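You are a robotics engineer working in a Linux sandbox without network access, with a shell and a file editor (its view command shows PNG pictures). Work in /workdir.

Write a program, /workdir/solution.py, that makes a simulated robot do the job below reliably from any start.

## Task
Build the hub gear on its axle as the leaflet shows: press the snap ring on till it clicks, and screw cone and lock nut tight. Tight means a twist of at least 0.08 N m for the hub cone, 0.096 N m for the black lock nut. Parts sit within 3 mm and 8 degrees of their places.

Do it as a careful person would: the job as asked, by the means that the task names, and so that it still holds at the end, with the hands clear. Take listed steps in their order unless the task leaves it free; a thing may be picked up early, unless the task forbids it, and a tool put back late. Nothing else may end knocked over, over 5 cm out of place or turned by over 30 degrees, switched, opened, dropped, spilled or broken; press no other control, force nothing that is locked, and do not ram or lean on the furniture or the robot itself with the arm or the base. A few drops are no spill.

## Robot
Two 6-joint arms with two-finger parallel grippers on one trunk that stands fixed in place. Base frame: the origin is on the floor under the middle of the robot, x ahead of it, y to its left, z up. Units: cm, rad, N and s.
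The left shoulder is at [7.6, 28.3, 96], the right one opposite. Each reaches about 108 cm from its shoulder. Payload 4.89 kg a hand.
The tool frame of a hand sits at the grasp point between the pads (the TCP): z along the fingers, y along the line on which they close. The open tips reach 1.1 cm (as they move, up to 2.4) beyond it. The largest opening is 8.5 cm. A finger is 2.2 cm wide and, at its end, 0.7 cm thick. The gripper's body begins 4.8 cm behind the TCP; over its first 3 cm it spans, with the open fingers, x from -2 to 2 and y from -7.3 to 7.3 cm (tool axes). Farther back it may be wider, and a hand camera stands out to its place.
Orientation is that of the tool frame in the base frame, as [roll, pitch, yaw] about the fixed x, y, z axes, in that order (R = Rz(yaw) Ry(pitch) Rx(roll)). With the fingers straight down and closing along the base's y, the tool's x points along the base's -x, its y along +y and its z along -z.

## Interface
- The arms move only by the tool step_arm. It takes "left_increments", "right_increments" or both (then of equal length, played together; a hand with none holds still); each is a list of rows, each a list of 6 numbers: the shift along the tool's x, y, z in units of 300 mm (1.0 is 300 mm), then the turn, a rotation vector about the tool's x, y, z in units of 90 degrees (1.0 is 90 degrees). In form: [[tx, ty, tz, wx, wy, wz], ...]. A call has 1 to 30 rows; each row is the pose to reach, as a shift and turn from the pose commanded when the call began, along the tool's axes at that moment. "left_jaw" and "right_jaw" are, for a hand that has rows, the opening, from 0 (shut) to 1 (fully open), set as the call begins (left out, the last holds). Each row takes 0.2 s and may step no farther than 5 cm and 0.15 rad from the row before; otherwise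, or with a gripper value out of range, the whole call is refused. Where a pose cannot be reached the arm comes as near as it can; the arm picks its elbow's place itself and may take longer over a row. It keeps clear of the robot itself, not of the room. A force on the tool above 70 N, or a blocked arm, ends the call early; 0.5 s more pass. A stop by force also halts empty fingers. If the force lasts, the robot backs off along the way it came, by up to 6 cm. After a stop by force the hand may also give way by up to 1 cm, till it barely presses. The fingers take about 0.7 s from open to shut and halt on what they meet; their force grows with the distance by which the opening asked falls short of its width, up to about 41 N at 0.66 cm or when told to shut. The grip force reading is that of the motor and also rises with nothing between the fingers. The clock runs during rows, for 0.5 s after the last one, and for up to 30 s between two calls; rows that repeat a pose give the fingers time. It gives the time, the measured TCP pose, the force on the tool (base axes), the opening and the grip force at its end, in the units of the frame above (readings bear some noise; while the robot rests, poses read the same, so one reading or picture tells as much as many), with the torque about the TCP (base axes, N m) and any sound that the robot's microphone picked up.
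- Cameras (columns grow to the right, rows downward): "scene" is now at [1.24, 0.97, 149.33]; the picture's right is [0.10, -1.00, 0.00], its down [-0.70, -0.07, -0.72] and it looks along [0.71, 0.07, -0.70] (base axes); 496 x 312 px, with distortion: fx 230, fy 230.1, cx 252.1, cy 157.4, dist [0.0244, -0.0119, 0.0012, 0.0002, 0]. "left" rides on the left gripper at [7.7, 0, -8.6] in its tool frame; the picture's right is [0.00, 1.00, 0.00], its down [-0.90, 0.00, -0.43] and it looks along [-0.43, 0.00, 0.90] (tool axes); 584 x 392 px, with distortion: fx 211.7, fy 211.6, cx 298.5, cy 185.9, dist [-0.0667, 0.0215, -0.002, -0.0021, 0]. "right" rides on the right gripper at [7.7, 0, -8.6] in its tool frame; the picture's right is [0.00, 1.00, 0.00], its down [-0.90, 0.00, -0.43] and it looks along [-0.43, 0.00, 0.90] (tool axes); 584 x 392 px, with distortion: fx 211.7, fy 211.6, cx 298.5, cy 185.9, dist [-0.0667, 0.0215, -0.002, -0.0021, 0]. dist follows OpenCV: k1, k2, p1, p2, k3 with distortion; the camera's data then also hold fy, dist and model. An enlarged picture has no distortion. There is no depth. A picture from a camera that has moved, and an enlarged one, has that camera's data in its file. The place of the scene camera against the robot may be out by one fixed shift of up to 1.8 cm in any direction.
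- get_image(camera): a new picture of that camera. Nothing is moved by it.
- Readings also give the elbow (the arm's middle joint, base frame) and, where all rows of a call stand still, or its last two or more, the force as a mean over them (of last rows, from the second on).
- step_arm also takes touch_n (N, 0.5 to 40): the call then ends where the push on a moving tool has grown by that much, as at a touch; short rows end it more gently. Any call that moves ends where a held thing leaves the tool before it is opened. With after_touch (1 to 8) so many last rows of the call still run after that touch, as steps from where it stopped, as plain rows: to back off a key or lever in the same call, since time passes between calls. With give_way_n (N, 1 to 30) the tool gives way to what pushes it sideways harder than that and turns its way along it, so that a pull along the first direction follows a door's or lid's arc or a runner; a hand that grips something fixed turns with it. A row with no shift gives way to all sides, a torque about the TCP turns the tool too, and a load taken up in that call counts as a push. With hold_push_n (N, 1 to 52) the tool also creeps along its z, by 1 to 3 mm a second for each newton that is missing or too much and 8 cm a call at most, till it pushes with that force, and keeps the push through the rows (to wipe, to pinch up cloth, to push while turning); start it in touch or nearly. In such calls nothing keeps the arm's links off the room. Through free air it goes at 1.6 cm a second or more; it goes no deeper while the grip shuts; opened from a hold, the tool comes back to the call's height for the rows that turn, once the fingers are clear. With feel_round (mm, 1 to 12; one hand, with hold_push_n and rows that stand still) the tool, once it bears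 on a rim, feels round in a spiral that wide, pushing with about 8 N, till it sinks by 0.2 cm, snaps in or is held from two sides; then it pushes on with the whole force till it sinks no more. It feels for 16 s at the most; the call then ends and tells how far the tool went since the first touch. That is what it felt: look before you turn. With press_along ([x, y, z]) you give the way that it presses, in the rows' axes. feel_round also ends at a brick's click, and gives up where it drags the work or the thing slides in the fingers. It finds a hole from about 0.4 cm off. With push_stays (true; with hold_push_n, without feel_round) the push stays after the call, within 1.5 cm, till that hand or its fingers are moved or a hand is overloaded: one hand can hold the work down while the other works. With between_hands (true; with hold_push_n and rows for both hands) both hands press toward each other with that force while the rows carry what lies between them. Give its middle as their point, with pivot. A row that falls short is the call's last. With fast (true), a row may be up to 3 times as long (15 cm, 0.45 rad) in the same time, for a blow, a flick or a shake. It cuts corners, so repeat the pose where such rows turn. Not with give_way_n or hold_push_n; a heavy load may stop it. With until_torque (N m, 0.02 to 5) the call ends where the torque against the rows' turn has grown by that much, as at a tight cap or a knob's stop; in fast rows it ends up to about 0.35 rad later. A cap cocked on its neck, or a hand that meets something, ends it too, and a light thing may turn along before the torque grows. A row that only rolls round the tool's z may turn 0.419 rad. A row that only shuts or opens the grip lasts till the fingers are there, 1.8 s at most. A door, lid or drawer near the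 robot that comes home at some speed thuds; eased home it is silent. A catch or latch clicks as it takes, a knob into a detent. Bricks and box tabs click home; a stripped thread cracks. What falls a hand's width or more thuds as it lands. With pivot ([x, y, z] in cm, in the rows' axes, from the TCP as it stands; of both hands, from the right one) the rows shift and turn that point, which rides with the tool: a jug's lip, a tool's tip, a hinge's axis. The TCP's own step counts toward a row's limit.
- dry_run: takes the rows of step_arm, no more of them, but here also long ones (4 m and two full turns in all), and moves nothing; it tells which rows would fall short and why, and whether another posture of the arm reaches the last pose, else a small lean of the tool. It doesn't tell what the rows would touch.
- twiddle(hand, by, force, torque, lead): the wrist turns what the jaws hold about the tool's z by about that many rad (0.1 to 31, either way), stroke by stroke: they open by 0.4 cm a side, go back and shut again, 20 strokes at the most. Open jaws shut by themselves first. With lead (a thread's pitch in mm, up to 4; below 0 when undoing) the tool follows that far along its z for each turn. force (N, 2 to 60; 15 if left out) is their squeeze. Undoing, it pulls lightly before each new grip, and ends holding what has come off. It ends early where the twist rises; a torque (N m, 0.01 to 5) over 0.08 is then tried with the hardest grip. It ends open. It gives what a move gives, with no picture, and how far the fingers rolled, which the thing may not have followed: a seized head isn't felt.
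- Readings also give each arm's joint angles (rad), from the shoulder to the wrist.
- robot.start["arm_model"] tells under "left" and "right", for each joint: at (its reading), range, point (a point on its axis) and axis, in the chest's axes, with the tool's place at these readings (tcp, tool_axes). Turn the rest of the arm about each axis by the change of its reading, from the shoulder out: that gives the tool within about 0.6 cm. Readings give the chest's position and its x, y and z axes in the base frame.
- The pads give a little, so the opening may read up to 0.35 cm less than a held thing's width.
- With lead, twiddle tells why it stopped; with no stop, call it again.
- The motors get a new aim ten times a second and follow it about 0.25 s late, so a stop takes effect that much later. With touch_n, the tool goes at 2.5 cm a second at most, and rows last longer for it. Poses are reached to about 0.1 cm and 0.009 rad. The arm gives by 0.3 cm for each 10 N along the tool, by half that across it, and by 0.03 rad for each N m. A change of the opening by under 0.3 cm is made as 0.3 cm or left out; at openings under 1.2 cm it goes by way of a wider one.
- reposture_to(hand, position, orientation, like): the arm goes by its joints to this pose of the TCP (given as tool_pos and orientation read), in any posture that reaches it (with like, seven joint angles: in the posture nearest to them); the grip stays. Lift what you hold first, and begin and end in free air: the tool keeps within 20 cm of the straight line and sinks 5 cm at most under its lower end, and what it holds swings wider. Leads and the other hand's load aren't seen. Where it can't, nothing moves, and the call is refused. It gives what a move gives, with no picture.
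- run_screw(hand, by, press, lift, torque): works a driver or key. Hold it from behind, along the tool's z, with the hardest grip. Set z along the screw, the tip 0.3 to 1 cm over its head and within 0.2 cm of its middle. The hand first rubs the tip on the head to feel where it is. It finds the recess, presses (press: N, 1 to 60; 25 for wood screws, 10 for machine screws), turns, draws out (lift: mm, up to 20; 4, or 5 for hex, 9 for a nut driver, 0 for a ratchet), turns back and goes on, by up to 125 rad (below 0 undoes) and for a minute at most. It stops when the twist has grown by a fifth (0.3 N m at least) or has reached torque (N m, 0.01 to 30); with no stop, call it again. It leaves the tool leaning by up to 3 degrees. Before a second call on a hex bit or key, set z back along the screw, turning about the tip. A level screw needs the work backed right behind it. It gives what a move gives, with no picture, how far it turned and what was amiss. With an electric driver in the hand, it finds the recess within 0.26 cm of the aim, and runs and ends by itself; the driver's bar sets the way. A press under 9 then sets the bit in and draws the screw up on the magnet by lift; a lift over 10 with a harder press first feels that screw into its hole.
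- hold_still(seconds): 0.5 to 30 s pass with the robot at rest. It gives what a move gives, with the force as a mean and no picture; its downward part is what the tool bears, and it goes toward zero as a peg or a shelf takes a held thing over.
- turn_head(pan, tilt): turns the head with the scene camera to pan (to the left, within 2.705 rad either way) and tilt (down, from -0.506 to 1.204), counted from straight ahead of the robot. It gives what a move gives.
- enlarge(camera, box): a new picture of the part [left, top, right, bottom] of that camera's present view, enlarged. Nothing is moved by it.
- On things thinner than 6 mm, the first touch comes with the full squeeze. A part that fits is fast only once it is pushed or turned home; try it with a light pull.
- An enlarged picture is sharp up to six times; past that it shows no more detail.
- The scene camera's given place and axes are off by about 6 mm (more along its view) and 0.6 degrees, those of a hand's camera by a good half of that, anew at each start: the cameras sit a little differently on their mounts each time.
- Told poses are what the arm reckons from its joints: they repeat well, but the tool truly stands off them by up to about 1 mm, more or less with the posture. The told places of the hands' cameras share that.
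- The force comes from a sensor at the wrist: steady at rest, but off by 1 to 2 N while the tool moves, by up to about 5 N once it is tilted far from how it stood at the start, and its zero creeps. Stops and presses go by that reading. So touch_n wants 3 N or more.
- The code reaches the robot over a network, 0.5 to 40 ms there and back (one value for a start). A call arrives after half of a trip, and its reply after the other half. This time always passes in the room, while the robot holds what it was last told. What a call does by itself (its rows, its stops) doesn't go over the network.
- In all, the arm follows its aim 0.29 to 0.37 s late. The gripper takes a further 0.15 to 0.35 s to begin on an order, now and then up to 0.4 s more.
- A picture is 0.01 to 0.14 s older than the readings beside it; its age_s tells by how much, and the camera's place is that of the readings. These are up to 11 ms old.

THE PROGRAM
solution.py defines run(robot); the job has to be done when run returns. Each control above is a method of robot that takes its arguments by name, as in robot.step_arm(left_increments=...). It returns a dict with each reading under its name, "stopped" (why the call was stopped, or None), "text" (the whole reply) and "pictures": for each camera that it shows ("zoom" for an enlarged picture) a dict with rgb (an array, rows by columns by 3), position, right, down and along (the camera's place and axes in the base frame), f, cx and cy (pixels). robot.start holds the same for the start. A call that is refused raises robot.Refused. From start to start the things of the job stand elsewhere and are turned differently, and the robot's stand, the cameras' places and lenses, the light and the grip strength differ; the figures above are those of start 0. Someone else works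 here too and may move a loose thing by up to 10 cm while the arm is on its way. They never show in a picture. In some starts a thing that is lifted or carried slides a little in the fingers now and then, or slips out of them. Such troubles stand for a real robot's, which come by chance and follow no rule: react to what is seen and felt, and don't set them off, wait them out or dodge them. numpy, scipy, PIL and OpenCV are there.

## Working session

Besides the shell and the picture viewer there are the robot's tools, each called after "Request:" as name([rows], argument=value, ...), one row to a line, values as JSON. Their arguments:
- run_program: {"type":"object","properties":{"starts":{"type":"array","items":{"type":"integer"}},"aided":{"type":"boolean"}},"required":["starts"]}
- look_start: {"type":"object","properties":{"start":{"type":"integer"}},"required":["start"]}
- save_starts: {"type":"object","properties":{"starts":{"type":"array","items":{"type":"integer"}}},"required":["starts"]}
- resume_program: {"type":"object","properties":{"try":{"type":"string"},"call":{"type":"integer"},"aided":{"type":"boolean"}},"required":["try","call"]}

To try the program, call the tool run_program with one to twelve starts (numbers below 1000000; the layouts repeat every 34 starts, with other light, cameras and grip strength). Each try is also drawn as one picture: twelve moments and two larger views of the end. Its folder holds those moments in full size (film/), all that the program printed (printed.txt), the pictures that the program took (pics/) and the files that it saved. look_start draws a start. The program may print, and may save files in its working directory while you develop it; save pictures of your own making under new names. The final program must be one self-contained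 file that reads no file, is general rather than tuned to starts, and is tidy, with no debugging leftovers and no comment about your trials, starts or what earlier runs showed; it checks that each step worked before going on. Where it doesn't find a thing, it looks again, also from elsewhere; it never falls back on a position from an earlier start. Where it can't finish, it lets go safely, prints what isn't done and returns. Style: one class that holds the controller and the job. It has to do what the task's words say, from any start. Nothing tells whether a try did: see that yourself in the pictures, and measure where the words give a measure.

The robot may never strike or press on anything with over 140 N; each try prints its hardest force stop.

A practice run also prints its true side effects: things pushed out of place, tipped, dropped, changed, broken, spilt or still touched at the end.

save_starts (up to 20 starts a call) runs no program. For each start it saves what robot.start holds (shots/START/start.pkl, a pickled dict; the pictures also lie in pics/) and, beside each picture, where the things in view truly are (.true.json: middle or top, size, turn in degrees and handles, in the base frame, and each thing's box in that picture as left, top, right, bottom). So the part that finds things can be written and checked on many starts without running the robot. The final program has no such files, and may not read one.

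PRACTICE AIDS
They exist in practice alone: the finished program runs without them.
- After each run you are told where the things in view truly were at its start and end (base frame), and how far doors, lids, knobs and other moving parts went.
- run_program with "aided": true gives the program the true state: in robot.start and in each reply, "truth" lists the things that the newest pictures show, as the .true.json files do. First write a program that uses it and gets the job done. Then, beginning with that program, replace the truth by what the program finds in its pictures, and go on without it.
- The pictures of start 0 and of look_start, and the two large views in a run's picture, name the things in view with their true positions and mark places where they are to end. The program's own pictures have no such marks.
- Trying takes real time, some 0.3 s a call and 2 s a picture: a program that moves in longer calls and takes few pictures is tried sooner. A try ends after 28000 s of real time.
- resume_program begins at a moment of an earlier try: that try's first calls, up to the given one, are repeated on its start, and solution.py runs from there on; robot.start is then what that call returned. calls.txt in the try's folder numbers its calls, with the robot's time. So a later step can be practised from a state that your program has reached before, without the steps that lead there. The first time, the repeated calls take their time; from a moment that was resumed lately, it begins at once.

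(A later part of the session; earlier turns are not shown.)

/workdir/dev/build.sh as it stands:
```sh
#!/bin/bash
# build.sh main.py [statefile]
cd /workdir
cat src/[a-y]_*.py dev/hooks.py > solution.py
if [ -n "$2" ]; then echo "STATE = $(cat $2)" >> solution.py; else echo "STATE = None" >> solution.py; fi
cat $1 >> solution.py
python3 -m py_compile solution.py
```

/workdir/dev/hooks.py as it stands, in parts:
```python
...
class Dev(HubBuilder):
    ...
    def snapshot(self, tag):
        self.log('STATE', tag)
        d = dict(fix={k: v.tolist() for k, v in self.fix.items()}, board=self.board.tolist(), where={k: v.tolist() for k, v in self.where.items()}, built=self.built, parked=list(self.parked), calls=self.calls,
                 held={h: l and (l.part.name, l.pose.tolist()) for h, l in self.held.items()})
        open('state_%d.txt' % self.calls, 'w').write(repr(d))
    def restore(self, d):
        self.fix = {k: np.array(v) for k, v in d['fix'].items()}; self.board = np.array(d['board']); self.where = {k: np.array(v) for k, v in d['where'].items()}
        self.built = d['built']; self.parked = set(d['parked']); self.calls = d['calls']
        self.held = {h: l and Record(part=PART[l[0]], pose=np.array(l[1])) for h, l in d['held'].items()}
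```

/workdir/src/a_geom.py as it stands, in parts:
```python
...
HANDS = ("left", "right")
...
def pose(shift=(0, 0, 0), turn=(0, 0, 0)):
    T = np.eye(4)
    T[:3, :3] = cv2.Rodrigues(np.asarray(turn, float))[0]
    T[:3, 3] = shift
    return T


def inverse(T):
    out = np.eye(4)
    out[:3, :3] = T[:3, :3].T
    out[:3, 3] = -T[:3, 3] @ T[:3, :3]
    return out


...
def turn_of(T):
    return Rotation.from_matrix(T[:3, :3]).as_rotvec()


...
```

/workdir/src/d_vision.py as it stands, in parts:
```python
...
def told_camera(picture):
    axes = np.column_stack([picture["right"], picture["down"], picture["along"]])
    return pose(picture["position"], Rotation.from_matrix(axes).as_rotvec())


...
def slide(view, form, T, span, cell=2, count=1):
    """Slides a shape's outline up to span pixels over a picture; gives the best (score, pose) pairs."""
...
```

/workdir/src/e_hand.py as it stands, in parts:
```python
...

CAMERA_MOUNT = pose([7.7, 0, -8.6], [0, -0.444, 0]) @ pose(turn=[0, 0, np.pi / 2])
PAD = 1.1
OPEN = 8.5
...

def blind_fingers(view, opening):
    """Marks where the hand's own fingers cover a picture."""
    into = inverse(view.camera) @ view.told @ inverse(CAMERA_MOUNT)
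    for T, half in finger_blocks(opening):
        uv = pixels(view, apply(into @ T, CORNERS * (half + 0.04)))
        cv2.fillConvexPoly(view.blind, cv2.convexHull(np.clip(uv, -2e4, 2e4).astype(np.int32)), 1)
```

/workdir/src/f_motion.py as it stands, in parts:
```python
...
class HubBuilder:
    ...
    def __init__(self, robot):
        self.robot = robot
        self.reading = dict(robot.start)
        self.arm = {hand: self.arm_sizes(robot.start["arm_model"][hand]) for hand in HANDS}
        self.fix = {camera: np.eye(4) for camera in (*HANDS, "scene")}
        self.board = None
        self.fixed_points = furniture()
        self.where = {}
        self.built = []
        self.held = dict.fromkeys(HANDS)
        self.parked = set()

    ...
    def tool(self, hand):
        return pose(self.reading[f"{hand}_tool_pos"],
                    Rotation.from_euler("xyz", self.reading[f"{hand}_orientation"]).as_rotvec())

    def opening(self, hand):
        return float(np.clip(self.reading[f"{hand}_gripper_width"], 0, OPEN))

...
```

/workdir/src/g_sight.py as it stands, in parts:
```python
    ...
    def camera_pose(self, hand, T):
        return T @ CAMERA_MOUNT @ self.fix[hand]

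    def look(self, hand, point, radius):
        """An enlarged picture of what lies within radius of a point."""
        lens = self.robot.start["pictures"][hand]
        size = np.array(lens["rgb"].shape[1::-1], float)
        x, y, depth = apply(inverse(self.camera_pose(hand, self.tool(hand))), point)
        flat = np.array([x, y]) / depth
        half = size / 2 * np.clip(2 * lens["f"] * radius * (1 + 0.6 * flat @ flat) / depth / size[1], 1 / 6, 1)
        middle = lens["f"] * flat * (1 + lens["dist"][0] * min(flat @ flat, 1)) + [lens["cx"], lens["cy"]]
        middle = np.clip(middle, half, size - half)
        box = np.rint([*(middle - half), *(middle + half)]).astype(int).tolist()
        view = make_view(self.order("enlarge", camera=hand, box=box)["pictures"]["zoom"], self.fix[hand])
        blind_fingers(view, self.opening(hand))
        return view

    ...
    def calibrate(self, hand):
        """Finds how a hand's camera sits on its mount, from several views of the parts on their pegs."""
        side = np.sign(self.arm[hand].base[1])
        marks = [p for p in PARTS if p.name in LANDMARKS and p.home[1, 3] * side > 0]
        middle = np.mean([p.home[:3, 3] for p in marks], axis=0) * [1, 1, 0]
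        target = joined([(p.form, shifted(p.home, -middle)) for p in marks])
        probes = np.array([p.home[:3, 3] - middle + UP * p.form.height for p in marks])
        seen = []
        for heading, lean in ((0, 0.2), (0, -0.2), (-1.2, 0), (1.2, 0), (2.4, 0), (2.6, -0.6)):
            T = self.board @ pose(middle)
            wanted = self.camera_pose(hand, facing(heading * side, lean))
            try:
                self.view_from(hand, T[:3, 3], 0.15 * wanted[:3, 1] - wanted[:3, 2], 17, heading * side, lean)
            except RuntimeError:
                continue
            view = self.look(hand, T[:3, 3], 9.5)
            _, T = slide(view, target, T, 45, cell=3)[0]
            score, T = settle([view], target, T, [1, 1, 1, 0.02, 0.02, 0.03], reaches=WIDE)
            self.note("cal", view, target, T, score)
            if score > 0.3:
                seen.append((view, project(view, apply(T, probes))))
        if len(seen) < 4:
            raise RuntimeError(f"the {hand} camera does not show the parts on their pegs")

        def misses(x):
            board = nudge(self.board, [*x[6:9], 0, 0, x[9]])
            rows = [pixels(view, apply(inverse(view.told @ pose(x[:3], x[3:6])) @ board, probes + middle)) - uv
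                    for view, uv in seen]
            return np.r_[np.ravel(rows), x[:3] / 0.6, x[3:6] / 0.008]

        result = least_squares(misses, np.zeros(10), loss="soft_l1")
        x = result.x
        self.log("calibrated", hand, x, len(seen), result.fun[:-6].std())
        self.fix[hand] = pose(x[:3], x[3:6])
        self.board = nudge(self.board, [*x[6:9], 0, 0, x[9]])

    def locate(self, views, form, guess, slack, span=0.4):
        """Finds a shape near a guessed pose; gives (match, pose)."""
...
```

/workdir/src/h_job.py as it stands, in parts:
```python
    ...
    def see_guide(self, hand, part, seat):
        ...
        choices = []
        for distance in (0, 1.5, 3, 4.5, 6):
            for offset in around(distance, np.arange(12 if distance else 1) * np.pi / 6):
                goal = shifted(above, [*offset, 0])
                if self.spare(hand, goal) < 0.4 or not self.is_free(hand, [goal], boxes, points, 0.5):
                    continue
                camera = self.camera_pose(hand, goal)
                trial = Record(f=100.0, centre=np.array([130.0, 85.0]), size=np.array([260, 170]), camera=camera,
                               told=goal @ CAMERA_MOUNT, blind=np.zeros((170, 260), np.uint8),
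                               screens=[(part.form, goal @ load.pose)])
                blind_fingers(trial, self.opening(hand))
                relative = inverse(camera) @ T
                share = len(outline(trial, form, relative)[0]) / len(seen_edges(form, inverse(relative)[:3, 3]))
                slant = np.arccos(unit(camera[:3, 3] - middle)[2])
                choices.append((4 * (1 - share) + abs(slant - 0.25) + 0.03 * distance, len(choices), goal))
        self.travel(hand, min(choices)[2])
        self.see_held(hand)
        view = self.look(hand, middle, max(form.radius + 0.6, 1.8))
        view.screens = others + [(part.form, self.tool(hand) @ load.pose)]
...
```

```bash
cd /workdir; python3 - <<'E'
import re
def sub(f,a,b):
    s=open(f).read(); assert a in s,(f,a); open(f,'w').write(s.replace(a,b))
sub('src/e_hand.py','CAMERA_MOUNT = pose([7.7, 0, -8.6], [0, -0.444, 0]) @ pose(turn=[0, 0, np.pi / 2])\n','')
sub('src/e_hand.py','def blind_fingers(view, opening):','def blind_fingers(view, tool, opening):')
sub('src/e_hand.py','inverse(view.camera) @ view.told @ inverse(CAMERA_MOUNT)','inverse(view.camera) @ tool')
sub('src/g_sight.py','T @ CAMERA_MOUNT @ self.fix[hand]','T @ self.mount[hand] @ self.fix[hand]')
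sub('src/g_sight.py','blind_fingers(view, self.opening(hand))','blind_fingers(view, self.tool(hand), self.opening(hand))')
sub('src/g_sight.py','        seen = []\n','        seen, mounts = [], []\n')
sub('src/g_sight.py','''            _, T = slide(view, target''','''            mounts.append(inverse(self.tool(hand)) @ view.told)
            _, T = slide(view, target''')
sub('src/g_sight.py','''        self.fix[hand] = pose(x[:3], x[3:6])
''','''        self.fix[hand] = pose(x[:3], x[3:6])
        mean = np.mean(mounts, axis=0)
        self.mount[hand] = pose(mean[:3, 3], turn_of(mean))
''')
sub('src/h_job.py','told=goal @ CAMERA_MOUNT, ','')
sub('src/h_job.py','blind_fingers(trial, self.opening(hand))','blind_fingers(trial, goal, self.opening(hand))')
sub('src/f_motion.py','''        self.board = None
''','''        self.mount = {hand: inverse(self.tool(hand)) @ told_camera(robot.start["pictures"][hand]) for hand in HANDS}
        self.board = None
''')
sub('dev/hooks.py',"d = dict(fix=","d = dict(mount={k: v.tolist() for k, v in self.mount.items()}, fix=")
sub('dev/hooks.py',"        self.built = d","        self.mount = {k: np.array(v) for k, v in d['mount'].items()}\n        self.built = d")
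open('dev/ed.py','w').write('''def sub(f,a,b):
    f='/workdir/'+f; s=open(f).read(); assert a in s,(f,a); open(f,'w').write(s.replace(a,b))
def cut(f,a,b,new):
    f='/workdir/'+f; s=open(f).read(); i=s.index(a); j=s.index(b,i+1) if b else len(s); open(f,'w').write(s[:i]+new+s[j:])
''')
E
dev/build.sh dev/exp1.py
```

```text
(no output)
```

Request:
run_program(starts=[11], aided=true)

```text
start 11: the program ran to its end; ended at 112 s after 57 calls; force stops 0; side effects: none; picture: runs/005_start11/film.png
truly, at the start (base frame, cm): planet carrier middle [81.1, 3.1, 76.6], turned -95.0 degrees; sun gear middle [82.3, 9.3, 76.1], turned -95.0 degrees; planet gear middle [67.2, 1.6, 76.1], turned -95.0 degrees; planet gear middle [67.6, 6.6, 76.1], turned -95.0 degrees; planet gear middle [68.1, 11.6, 76.1], turned -95.0 degrees; planet gear middle [68.5, 16.6, 76.1], turned -95.0 degrees; carrier plate middle [73.7, 3.0, 76.4], turned -95.0 degrees; gear ring middle [81.8, 18.4, 76.3], turned -95.0 degrees; clutch middle [75.0, 10.2, 76.2], turned -95.0 degrees; clutch spring middle [74.9, 25.4, 74.7], turned 24.0 degrees; spring collar middle [71.7, 21.6, 76.2], turned -95.0 degrees; ball ring middle [66.4, -10.0, 75.9], turned 171.0 degrees; ball cage middle [78.4, -26.8, 76.3], turned -95.0 degrees; driver middle [80.4, -37.5, 76.3], turned -83.0 degrees; hub sprocket middle [68.6, -18.3, 76.1], turned -95.0 degrees; lock washer middle [63.2, -29.2, 76.2], turned -95.0 degrees
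truly, at the end (base frame, cm): planet carrier middle [75.8, -0.8, 76.8], turned 126.0 degrees; sun gear middle [82.3, 9.3, 76.1], turned -109.0 degrees; planet gear middle [67.2, 1.6, 76.1], turned -95.0 degrees; planet gear middle [67.6, 6.6, 76.1], turned -95.0 degrees; planet gear middle [68.1, 11.6, 76.1], turned -95.0 degrees; planet gear middle [68.5, 16.6, 76.1], turned -95.0 degrees; carrier plate middle [73.7, 3.0, 76.4], turned -95.0 degrees; gear ring middle [81.8, 18.4, 76.3], turned -95.0 degrees; clutch middle [75.0, 10.2, 76.2], turned -95.0 degrees; clutch spring middle [74.9, 25.4, 74.7], turned 24.0 degrees; spring collar middle [71.7, 21.6, 76.2], turned -95.0 degrees; ball ring middle [66.4, -10.0, 75.9], turned 171.0 degrees; ball cage middle [78.4, -26.8, 76.3], turned -95.0 degrees; driver middle [80.4, -37.5, 76.3], turned -83.0 degrees; hub sprocket middle [68.6, -18.3, 76.1], turned -95.0 degrees; lock washer middle [63.2, -29.2, 76.2], turned -95.0 degrees
```

```bash
cd /workdir && ls runs/005_start11 | head -80 && cat runs/005_start11/log.txt && cat runs/005_start11/printed.txt
```

```text
001_cal.pkl
002_cal.pkl
003_cal.pkl
004_cal.pkl
005_cal.pkl
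006_cal.pkl
007_cal.pkl
008_cal.pkl
009_cal.pkl
010_cal.pkl
011_cal.pkl
012_cal.pkl
013_pre_planet_carrier.pkl
014_held_planet_carrier.pkl
015_held_planet_carrier.pkl
016_guide_axle.pkl
017_stuck.pkl
018_after_planet_carrier.pkl
019_pre_sun_gear.pkl
020_held_sun_gear.pkl
calls.txt
film
film.png
log.txt
pics
printed.txt
replies.txt
solution.py
state_27.txt
state_45.txt
state_49.txt
[0 0s 0r] {'left': namespace(base=array([ 6.01, 42.  , 96.02]), span=np.float64(81.69464535050483), wrist=np.float64(14.142135804809756), side=np.float64(-13.396370000000003), tool=np.float64(24.19998), roll=3.05433), 'right': namespace(base=array([  6.01, -42.  ,  96.02]), span=np.float64(81.70064251014558), wrist=np.float64(14.142737188758083), side=np.float64(13.399731000000001), tool=np.float64(24.201850000000004), roll=3.05433)}
[3 7s 5r] 001_cal 0.675
[5 10s 6r] 002_cal 0.765
[7 14s 9r] 003_cal 0.767
[9 19s 12r] 004_cal 0.745
[11 23s 15r] 005_cal 0.735
[13 26s 17r] 006_cal 0.757
[13 26s 17r] calibrated right [-0.254  0.207 -0.372 -0.005 -0.001  0.002 -0.056  0.017 -0.035  0.001] 6 0.288
[17 42s 26r] 007_cal 0.378
[19 44s 28r] 008_cal 0.456
[21 47s 30r] 009_cal 0.252
[23 53s 34r] 010_cal 0.355
[25 57s 37r] 011_cal 0.282
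[27 60s 39r] 012_cal 0.319
[27 60s 39r] calibrated left [-0.084  0.032  0.295  0.006  0.     0.007  0.042 -0.06   0.083 -0.007] 4 1.239
[27 60s 39r] STATE planet carrier
[27 60s 39r] PLAN planet carrier left 0.169 lean 0.0 drop 0.3 spare 7.855
[30 69s 45r] 013_pre_planet_carrier 0.24 [ 0.328 -0.092  0.   ]
[32 73s 47r] down None [-0.03  -0.021  0.049] [0.1 0.  0.6]
[33 75s 53r] grip 5.64 49.9 [-0.026 -0.011  0.039] [ 0.5 -0.2  1.6]
[35 77s 57r] 014_held_planet_carrier 0.29 [-0.068 -0.048  0.   ] [-0.698  0.859 -0.276] TRUE [ 3.46 10.89] z [3.5 6.2] yaw 0 tilt 0
[36 81s 60r]    >> step_arm ['left hand out of reach, approached as far as the arm can: row 13 (row 13: joint 3 at its end (1 is at the shoulder); short by 0.6 cm and 0.0 rad)']
[37 81s 61r] 015_held_planet_carrier 0.283 [ 0.018 -0.011 -0.   ] [0.009 0.175 0.349] TRUE [ 3.72 -1.34] z [14.4 17.3] yaw -1 tilt 1
[38 81s 61r] 016_guide_axle 0.3 [0.202 0.166 0.   ] [0. 0. 0.]
[43 87s 67r] aligned [-0.011 -0.061  0.009] [-0.3 -0.4 -1.3] drop 0.3
[44 88s 70r]    >> step_arm ["stopped in row 4 (left hand): the force on the tool changed by as much as was asked; the commanded pose now lies on the row's line, as far along as the tool got"]
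[44 88s 70r]   stage stopped in row 4 (left hand): the force on the tool changed by as much as was asked; the commanded pose now lies on the row's line, as far along as the tool got [-0.011  0.04   0.631] [0.3 0.1 0.8] TRUE [-0.15  0.3 ] z [12.8 15.7] yaw -2 tilt 1
[45 88s 71r] 017_stuck 0
[45 88s 71r] STATE before release
[46 89s 74r] released 6.12 [0.1 0.5 0.6] None
[49 92s 76r] 018_after_planet_carrier 0.09 [-0.179  0.242  0.075] [-0.229 -0.097  1.687] TRUE [-1.44  6.51] z [-0.3  3.5] yaw -139 tilt 172
[49 92s 76r] STATE sun gear
[49 92s 83r] PLAN sun gear left 0.777 lean 0.0 drop 1.5 spare 7.753
[51 103s 89r] 019_pre_sun_gear 0.555 [0.144 0.148 0.   ]
[53 106s 91r] down None [-0.043 -0.091 -0.015] [ 0.1 -0.9  0.3]
[54 107s 94r] grip 1.52 50.9 [-0.053 -0.09  -0.005] [ 0.3 -0.4  0.2]
[56 110s 98r] 020_held_sun_gear 0.6 [ 0.111 -0.014  0.   ] [ 0.091 -0.668 -0.161] TRUE [ 4.07 17.18] z [3.9 4.9] yaw 0 tilt 0
[57 112s 100r]    >> step_arm ['heard: thud', 'stopped in row 9 (left hand): the held thing left the tool; the commanded pose is now the measured one']
[57 112s 100r] Traceback (most recent call last):
  File "solution.py", line 1050, in run
    seat = s.lower(p, plan)
  File "solution.py", line 968, in lower
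    seat = self.see_guide(hand, part, plan.seat)
  File "solution.py", line 956, in see_guide
    self.travel(hand, min(choices)[2])
    ~~~~~~~~~~~^^^^^^^^^^^^^^^^^^^^^^^
  File "solution.py", line 723, in travel
    raise RuntimeError(f"the {hand} hand did not get where it was sent")
RuntimeError: the left hand did not get where it was sent
```

```bash
cd /workdir && wc -l src/*.py dev/*.py && cat src/a_geom.py src/b_shapes.py src/c_kit.py
```

```text
   70 src/a_geom.py
  111 src/b_shapes.py
  116 src/c_kit.py
  179 src/d_vision.py
   93 src/e_hand.py
  173 src/f_motion.py
   91 src/g_sight.py
  160 src/h_job.py
   32 dev/ba.py
   59 dev/base.py
    4 dev/ed.py
   26 dev/exp1.py
    9 dev/g18.py
   39 dev/hooks.py
   35 dev/lay.py
   15 dev/mont.py
   54 dev/off.py
   61 dev/prof.py
   11 dev/show.py
   20 dev/t.py
 1358 total
"""Builds the hub gear on its axle, part by part, in the order of the leaflet.

Lengths are in cm, angles in rad. A pose is a 4 x 4 matrix. The frame of a part has its origin
in the middle of its underside and z along its bore.
"""
from types import SimpleNamespace as Record

import cv2
import numpy as np
from scipy.optimize import least_squares
from scipy.spatial import cKDTree
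from scipy.spatial.transform import Rotation

UP = np.array([0.0, 0.0, 1.0])
HANDS = ("left", "right")
WIDE = (8, 8, 8, 5, 5, 3, 3, 2, 2, 1.5, 1.5)


# ---------------------------------------------------------------- poses

def unit(v):
    v = np.asarray(v, float)
    return v / np.maximum(np.linalg.norm(v, axis=-1, keepdims=True), 1e-9)


def wrap(angle, period=2 * np.pi):
    return (angle + period / 2) % period - period / 2


def pose(shift=(0, 0, 0), turn=(0, 0, 0)):
    T = np.eye(4)
    T[:3, :3] = cv2.Rodrigues(np.asarray(turn, float))[0]
    T[:3, 3] = shift
    return T


def inverse(T):
    out = np.eye(4)
    out[:3, :3] = T[:3, :3].T
    out[:3, 3] = -T[:3, 3] @ T[:3, :3]
    return out


def apply(T, points):
    return np.asarray(points, float) @ T[:3, :3].T + T[:3, 3]


def shifted(T, by):
    return pose(by) @ T


def placed(T, position):
    return shifted(T, np.asarray(position, float) - T[:3, 3])


def turn_of(T):
    return Rotation.from_matrix(T[:3, :3]).as_rotvec()


def yaw_of(T):
    return np.arctan2(T[1, 0] - T[0, 1], T[0, 0] + T[1, 1])


def lean_of(T):
    return np.arccos(np.clip(T[2, 2], -1, 1))


def around(radius, angles):
    return np.column_stack([radius * np.cos(angles), radius * np.sin(angles)])


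# ---------------------------------------------------------------- shapes of the parts

def path(corners, closed=True, spacing=0.1):
    """Points and tangents along straight edges, kept off the corners."""
    corners = np.asarray(corners, float)
    ends = np.roll(corners, -1, 0) if closed else corners[1:]
    rows = []
    for a, b in zip(corners, ends):
        count = max(1, int(np.linalg.norm(b - a) / spacing))
        rows += [[*(a + (b - a) * (i + 0.7) / (count + 0.4)), *unit(b - a)] for i in range(count)]
    return np.array(rows)


def circle(radius, z, centre=(0, 0), gap=0.0):
    """Points and tangents along a level circle; a gap of that half angle faces -y."""
    count = int(np.clip(20 + 24 * radius, 20, 72))
    a = gap - np.pi / 2 + (np.arange(count) + 0.5) * 2 * (np.pi - gap) / count
    return np.column_stack([around(radius, a) + centre, np.full(count, z),
                            -np.sin(a), np.cos(a), np.zeros(count)])


def level(outline, z):
    return np.column_stack([outline, np.full(len(outline), z)])


def teeth(count, root, tip, foot, crest, phase=0.0):
    """Outline of a toothed wheel; foot and crest are a tooth's half widths as parts of the pitch."""
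    steps = np.arange(count)[:, None] + [-foot, -crest, crest, foot]
    return around(np.tile([root, tip, tip, root], count), phase + steps.ravel() * 2 * np.pi / count)


def hexagon(flats, z0, z1):
    outline = around(flats / np.sqrt(3), np.arange(6) * np.pi / 3)
    posts = [path([[*p, z0], [*p, z1]], False) for p in outline]
    return np.vstack([path(level(outline, z0)), path(level(outline, z1)), *posts])


def tube(inner, outer, z0, z1, centre=(0, 0), smooth=True):
    """A solid that hides what is behind it; a smooth one also shows its two side lines."""
    return [inner, outer, z0, z1, *centre, smooth]


def shape(tubes, edges, fold=0, wire=0.0):
    """fold is the number of like turns about the bore, 0 for a part that is round.
    With wire, the edges are the middle line of a wire of that radius."""
    tubes = np.array(tubes, float)
    return Record(tubes=tubes, edges=np.vstack(edges), fold=fold, wire=wire,
                  radius=(tubes[:, 1] + np.hypot(*tubes[:, 4:6].T)).max(), height=tubes[:, 3].max())


def hidden(tubes, points, eye):
    """Which points the tubes hide from the eye, all in the tubes' frame."""
    skin = 0.025
    ray = (eye - points)[:, None]
    rise = np.where(np.abs(ray[..., 2]) < 1e-6, 1e-6, ray[..., 2])
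    low = (tubes[:, 2] + skin - points[:, 2:]) / rise
    high = (tubes[:, 3] - skin - points[:, 2:]) / rise
    t0, t1 = np.maximum(np.minimum(low, high), 0), np.minimum(np.maximum(low, high), 1)
    start = points[:, None, :2] - tubes[:, 4:6]
    a, b, c = (ray[..., :2] ** 2).sum(-1) + 1e-9, (start * ray[..., :2]).sum(-1), (start ** 2).sum(-1)
    nearest, first, last = (a * t * t + 2 * b * t + c for t in (np.clip(-b / a, t0, t1), t0, t1))
    return ((t0 < t1) & (nearest < (tubes[:, 1] - skin) ** 2)
            & (np.maximum(first, last) > (tubes[:, 0] + skin) ** 2)).any(1)


def seen_edges(form, eye):
    """The points and tangents of a shape that show as edges from the eye (in the shape's frame)."""
    if form.wire:
        points, ray = form.edges[:, :3], eye - form.edges[:, :3]
        chord = -2 * (points * ray)[:, :2].sum(1) / (ray[:, :2] ** 2).sum(1)
        leaves_at = points[:, 2] + chord * ray[:, 2]
        rows = form.edges[(chord < 0) | (leaves_at > form.height) | (leaves_at < 0)]
        across = np.pad(form.wire * unit(np.cross(eye - rows[:, :3], rows[:, 3:])), ((0, 0), (0, 3)))
        return np.vstack([rows + across, rows - across])
    rows = [form.edges]
    for _, radius, z0, z1, x, y, smooth in form.tubes:
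        distance = np.hypot(eye[0] - x, eye[1] - y)
        count = min(25, int((z1 - z0) * distance / np.linalg.norm(eye - [x, y, z1]) / (0.06 + 0.05 * radius)))
        if smooth and count and distance > 1.3 * radius:
            heights = z0 + (np.arange(count) + 0.5) * (z1 - z0) / count
            sides = np.arctan2(eye[1] - y, eye[0] - x) + np.arccos(radius / distance) * np.array([-1, 1])
            rows += [[[x + dx, y + dy, z, 0, 0, 1] for z in heights] for dx, dy in around(radius, sides)]
    rows = np.vstack(rows)
    end_on = np.abs((unit(eye - rows[:, :3]) * rows[:, 3:]).sum(1)) > 0.96
    return rows[~end_on & ~hidden(form.tubes, rows[:, :3], eye)]


def joined(members):
    """One shape from upright (shape, pose) pairs."""
    tubes, edges = [], []
    for form, T in members:
        moved = form.tubes.copy()
        moved[:, 2:4] += T[2, 3]
        moved[:, 4:6] = apply(T, level(moved[:, 4:6], 0))[:, :2]
        tubes += list(moved)
        edges.append(np.hstack([apply(T, form.edges[:, :3]), form.edges[:, 3:] @ T[:3, :3].T]))
    return shape(tubes, edges)


def hull_points(tubes):
    """Points on the walls and tops of tubes."""
    points = []
    for inner, outer, z0, z1, x, y, _ in tubes:
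        rings = [(outer, z) for z in np.linspace(z0, z1, int((z1 - z0) / 0.4) + 2)]
        rings += [(r, z1) for r in np.arange(outer - 0.6, inner - 0.01, -0.6)]
        for radius, z in rings:
            angles = np.linspace(0, 2 * np.pi, int(10 + 11 * radius), endpoint=False)
            points.append(level(around(radius, angles) + [x, y], z))
    return np.vstack(points)


# ---------------------------------------------------------------- the kit
# The board's frame has its origin on the board under the axle, x toward the leaflet.

BOARD_THICKNESS = 1.2
BOARD_AREA = (-13.8, 7.5, -32.5, 31.5)
OTHER_BOARD_AREA = (-12.8, 6.3, -85.0, -36.5)
AXLE_TOP = 12.85
AXLE_RADIUS = 0.48
PITCH = 0.2
PINS = around(1.57, np.pi / 4 + np.arange(4) * np.pi / 2)


def rectangle(x0, x1, y0, y1):
    return np.array([[x0, y0], [x1, y0], [x1, y1], [x0, y1]])


def circles(*pairs):
    return [circle(radius, z) for radius, z in pairs]


def gear_shape(bore):
    rim = path(level(teeth(16, 0.685, 0.865, 0.28, 0.125), 1.0), spacing=0.08)
    return shape([tube(bore, 0.76, 0, 1, smooth=False)], [rim, circle(bore, 1.0)], 16)


def clutch_shape():
    arm = level([[0.86, 0.25], [1.5, 0.25], [1.5, -0.25], [0.86, -0.25]], 0.45)
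    arms = [path(apply(pose(turn=[0, 0, k * np.pi / 2]), arm), False, 0.07) for k in range(4)]
    ends = [tube(0, 0.3, 0.05, 0.45, c, False) for c in around(1.2, np.arange(4) * np.pi / 2)]
    return shape([tube(0.52, 0.85, 0, 0.9), *ends], arms + circles((0.85, 0.86), (0.6, 0.9), (0.52, 0.82)), 4)


def spring_shape():
    a = np.linspace(0, 10 * np.pi, 120)
    coil = np.column_stack([around(0.62, a), 0.07 + 1.26 * a / a[-1]])
    return shape([tube(0.54, 0.7, 0, 1.4)], [np.hstack([coil, unit(np.gradient(coil, axis=0))])], 1, wire=0.07)


def cage_shape():
    balls = around(2.08, np.pi / 2 + np.arange(18) * np.pi / 9)
    return shape([tube(1.8, 2.35, 0.17, 0.33, smooth=False)],
                 circles((2.35, 0.29), (1.81, 0.28)) + [circle(0.225, 0.34, c)[::2] for c in balls], 18)


AXLE = shape([tube(0, AXLE_RADIUS, 4.1, AXLE_TOP - 2.9), tube(0, 0.47, AXLE_TOP - 2.9, AXLE_TOP - 0.08)],
             circles((0.4, AXLE_TOP), (AXLE_RADIUS, AXLE_TOP - 0.08)))
STAND = shape([*AXLE.tubes, tube(0, 1.1, 3.6, 4.1), tube(0, 1.5, 2.2, 3.5)],
              [AXLE.edges, path(level(rectangle(-4.05, 4.05, -4.05, 4.05), 2.2), spacing=0.25),
               *circles((1.1, 4.05), (1.1, 3.6), (1.5, 3.5), (1.5, 2.2))], 4)


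def part(name, form, home, peg, width, low, seat, guide="axle", flats=0, spot=(0, 0)):
    """home: where it waits on its peg (radius, height). It is gripped at this width, with the
    fingertips at height low, and across flats if it has that many. seat and spot: where it goes,
    centred on guide."""
    return Record(name=name, form=form, home=pose(home), peg=peg, width=width, low=low, flats=flats,
                  seat=pose([*spot, seat]), guide=guide)


PARTS = [
    part("planet carrier",
         shape([tube(0.52, 2.0, 0, 0.75), tube(0.52, 2.85, 0.75, 1.05)] + [tube(0, 0.24, 1.05, 2.68, c) for c in PINS],
               circles((2.85, 1.02), (0.6, 1.05))
               + [circle(r, z, c) for c in PINS for r, z in ((0.165, 2.75), (0.24, 2.68))], 4),
         (3.5, 10.79, 0), (0.45, 0.9), 5.7, 0.45, 4.1),
    part("sun gear", gear_shape(0.52), (4.2, 17.1, 0.4), (0.65, 1.1), 1.52, 0.35, 5.15),
    *[part(f"planet gear {k + 1}", gear_shape(0.28), (-10.21, 8.12 + 5 * k, 0.4), (0.5, 1.1), 1.52, 0.5, 5.15,
           "planet carrier", spot=PINS[k]) for k in range(4)],
    part("carrier plate",
         shape([tube(0.52, 2.2, 0, 0.3), tube(0.52, 0.85, 0.3, 0.9)],
               circles((2.19, 0.29), (0.85, 0.86), (0.6, 0.9)) + [circle(0.3, 0.3, c) for c in PINS], 4),
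         (-3.82, 10.09, 0.8), (1.3, 1.45), 4.4, -0.25, 6.15, "planet carrier"),
    part("gear ring",
         shape([tube(2.42, 2.85, 0, 2.2)], circles((2.84, 2.16), (2.5, 2.2), (2.42, 2.12), (2.84, 0.02))),
         (2.84, 26.11, 0), (2.3, 1.0), 5.7, 0.9, 5.15, "carrier plate"),
    part("clutch", clutch_shape(), (-3.21, 17.4, 0.6), (0.7, 1.25), 3.0, 0.05, 7.05, flats=4),
    part("clutch spring", spring_shape(), (-4.9, 22.9, 0.2), (0.65, 1.2), 1.4, 0.5, 7.95),
    part("spring collar",
         shape([tube(0.52, 0.8, 0, 0.4)], circles((0.795, 0.36), (0.6, 0.4), (0.53, 0.33), (0.795, 0.02))),
         (-7.5, 28.41, 0.8), (0.7, 1.1), 1.56, -0.1, 9.35),
    part("ball ring",
         shape([tube(1.7, 2.36, 0, 0.45), tube(1.7, 2.9, 0.45, 0.8), tube(2.4, 2.9, 0.8, 1.35)],
               circles((2.89, 1.31), (2.47, 1.35), (2.39, 1.27), (1.78, 0.8), (1.7, 0.73), (2.89, 0.47))),
         (3.17, -10.41, 0), (1.65, 0.9), 5.8, 0.55, 6.9, "gear ring"),
    part("ball cage", cage_shape(), (3.45, -19.21, 0.8), (2.05, 1.2), 4.7, -0.1, 7.7, "ball ring"),
    part("driver",
         shape([tube(0.9, 1.7, 0, 0.4), tube(0.9, 2.5, 0.4, 0.7), tube(0.9, 1.7, 0.7, 1.87),
                tube(1.16, 1.7, 1.87, 2.25, smooth=False)],
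               circles((2.5, 0.67), (2.5, 0.42), (1.7, 2.15), (1.6, 2.25), (1.16, 2.25), (0.9, 1.87))),
         (3.16, -27.57, 0), (0.85, 0.9), 3.4, 1.05, 7.85, "ball cage"),
    part("hub sprocket",
         shape([tube(1.75, 3.45, 0, 0.3, smooth=False), tube(1.75, 2.22, 0.3, 0.9)],
               circles((2.22, 0.86), (1.83, 0.9), (1.75, 0.82))
               + [path(level(teeth(16, 2.92, 3.6, 0.3, 0.05), 0.3), spacing=0.2)], 16),
         (-7.03, -11.59, 0.5), (2.2, 1.15), 4.44, 0.42, 8.55, "driver"),
    part("snap ring",
         shape([tube(1.73, 2.24, 0, 0.4)],
               [circle(r, z, gap=0.16) for r, z in ((2.24, 0.4), (1.73, 0.4), (2.24, 0.0))], 1),
         (-5.23, -20.89, 0.8), (2.0, 1.15), 4.48, 0.05, 9.45, "driver"),
    part("hub cone",
         shape([tube(0.47, 0.95, 0, 0.4), tube(0.47, 1.2, 0.4, 0.6), tube(0.47, 0.8, 0.6, 1.4, smooth=False)],
               [hexagon(1.6, 0.6, 1.4), *circles((1.2, 0.58), (0.545, 1.4))], 6),
         (-4.3, -28.4, 0.3), (0.7, 1.2), 1.6, 0.72, 9.75, flats=6),
    part("lock washer",
         shape([tube(0.52, 1.0, 0, 0.2)], circles((0.99, 0.16), (0.6, 0.2), (0.53, 0.13))),
         (-11.46, -22.89, 0.9), (0.75, 1.1), 1.96, -0.15, 11.15),
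    part("lock nut",
         shape([tube(0.47, 0.8, 0, 0.8, smooth=False)], [hexagon(1.6, 0, 0.8), circle(0.545, 0.8)], 6),
         (-10.46, -28.56, 0.5), (0.7, 1.2), 1.6, 0.15, 11.35, flats=6),
]
PART = {p.name: p for p in PARTS}

LANDMARKS = {"sun gear", "carrier plate", "clutch", "ball cage", "hub sprocket", "snap ring", "lock washer",
             *(f"planet gear {k + 1}" for k in range(4))}
```

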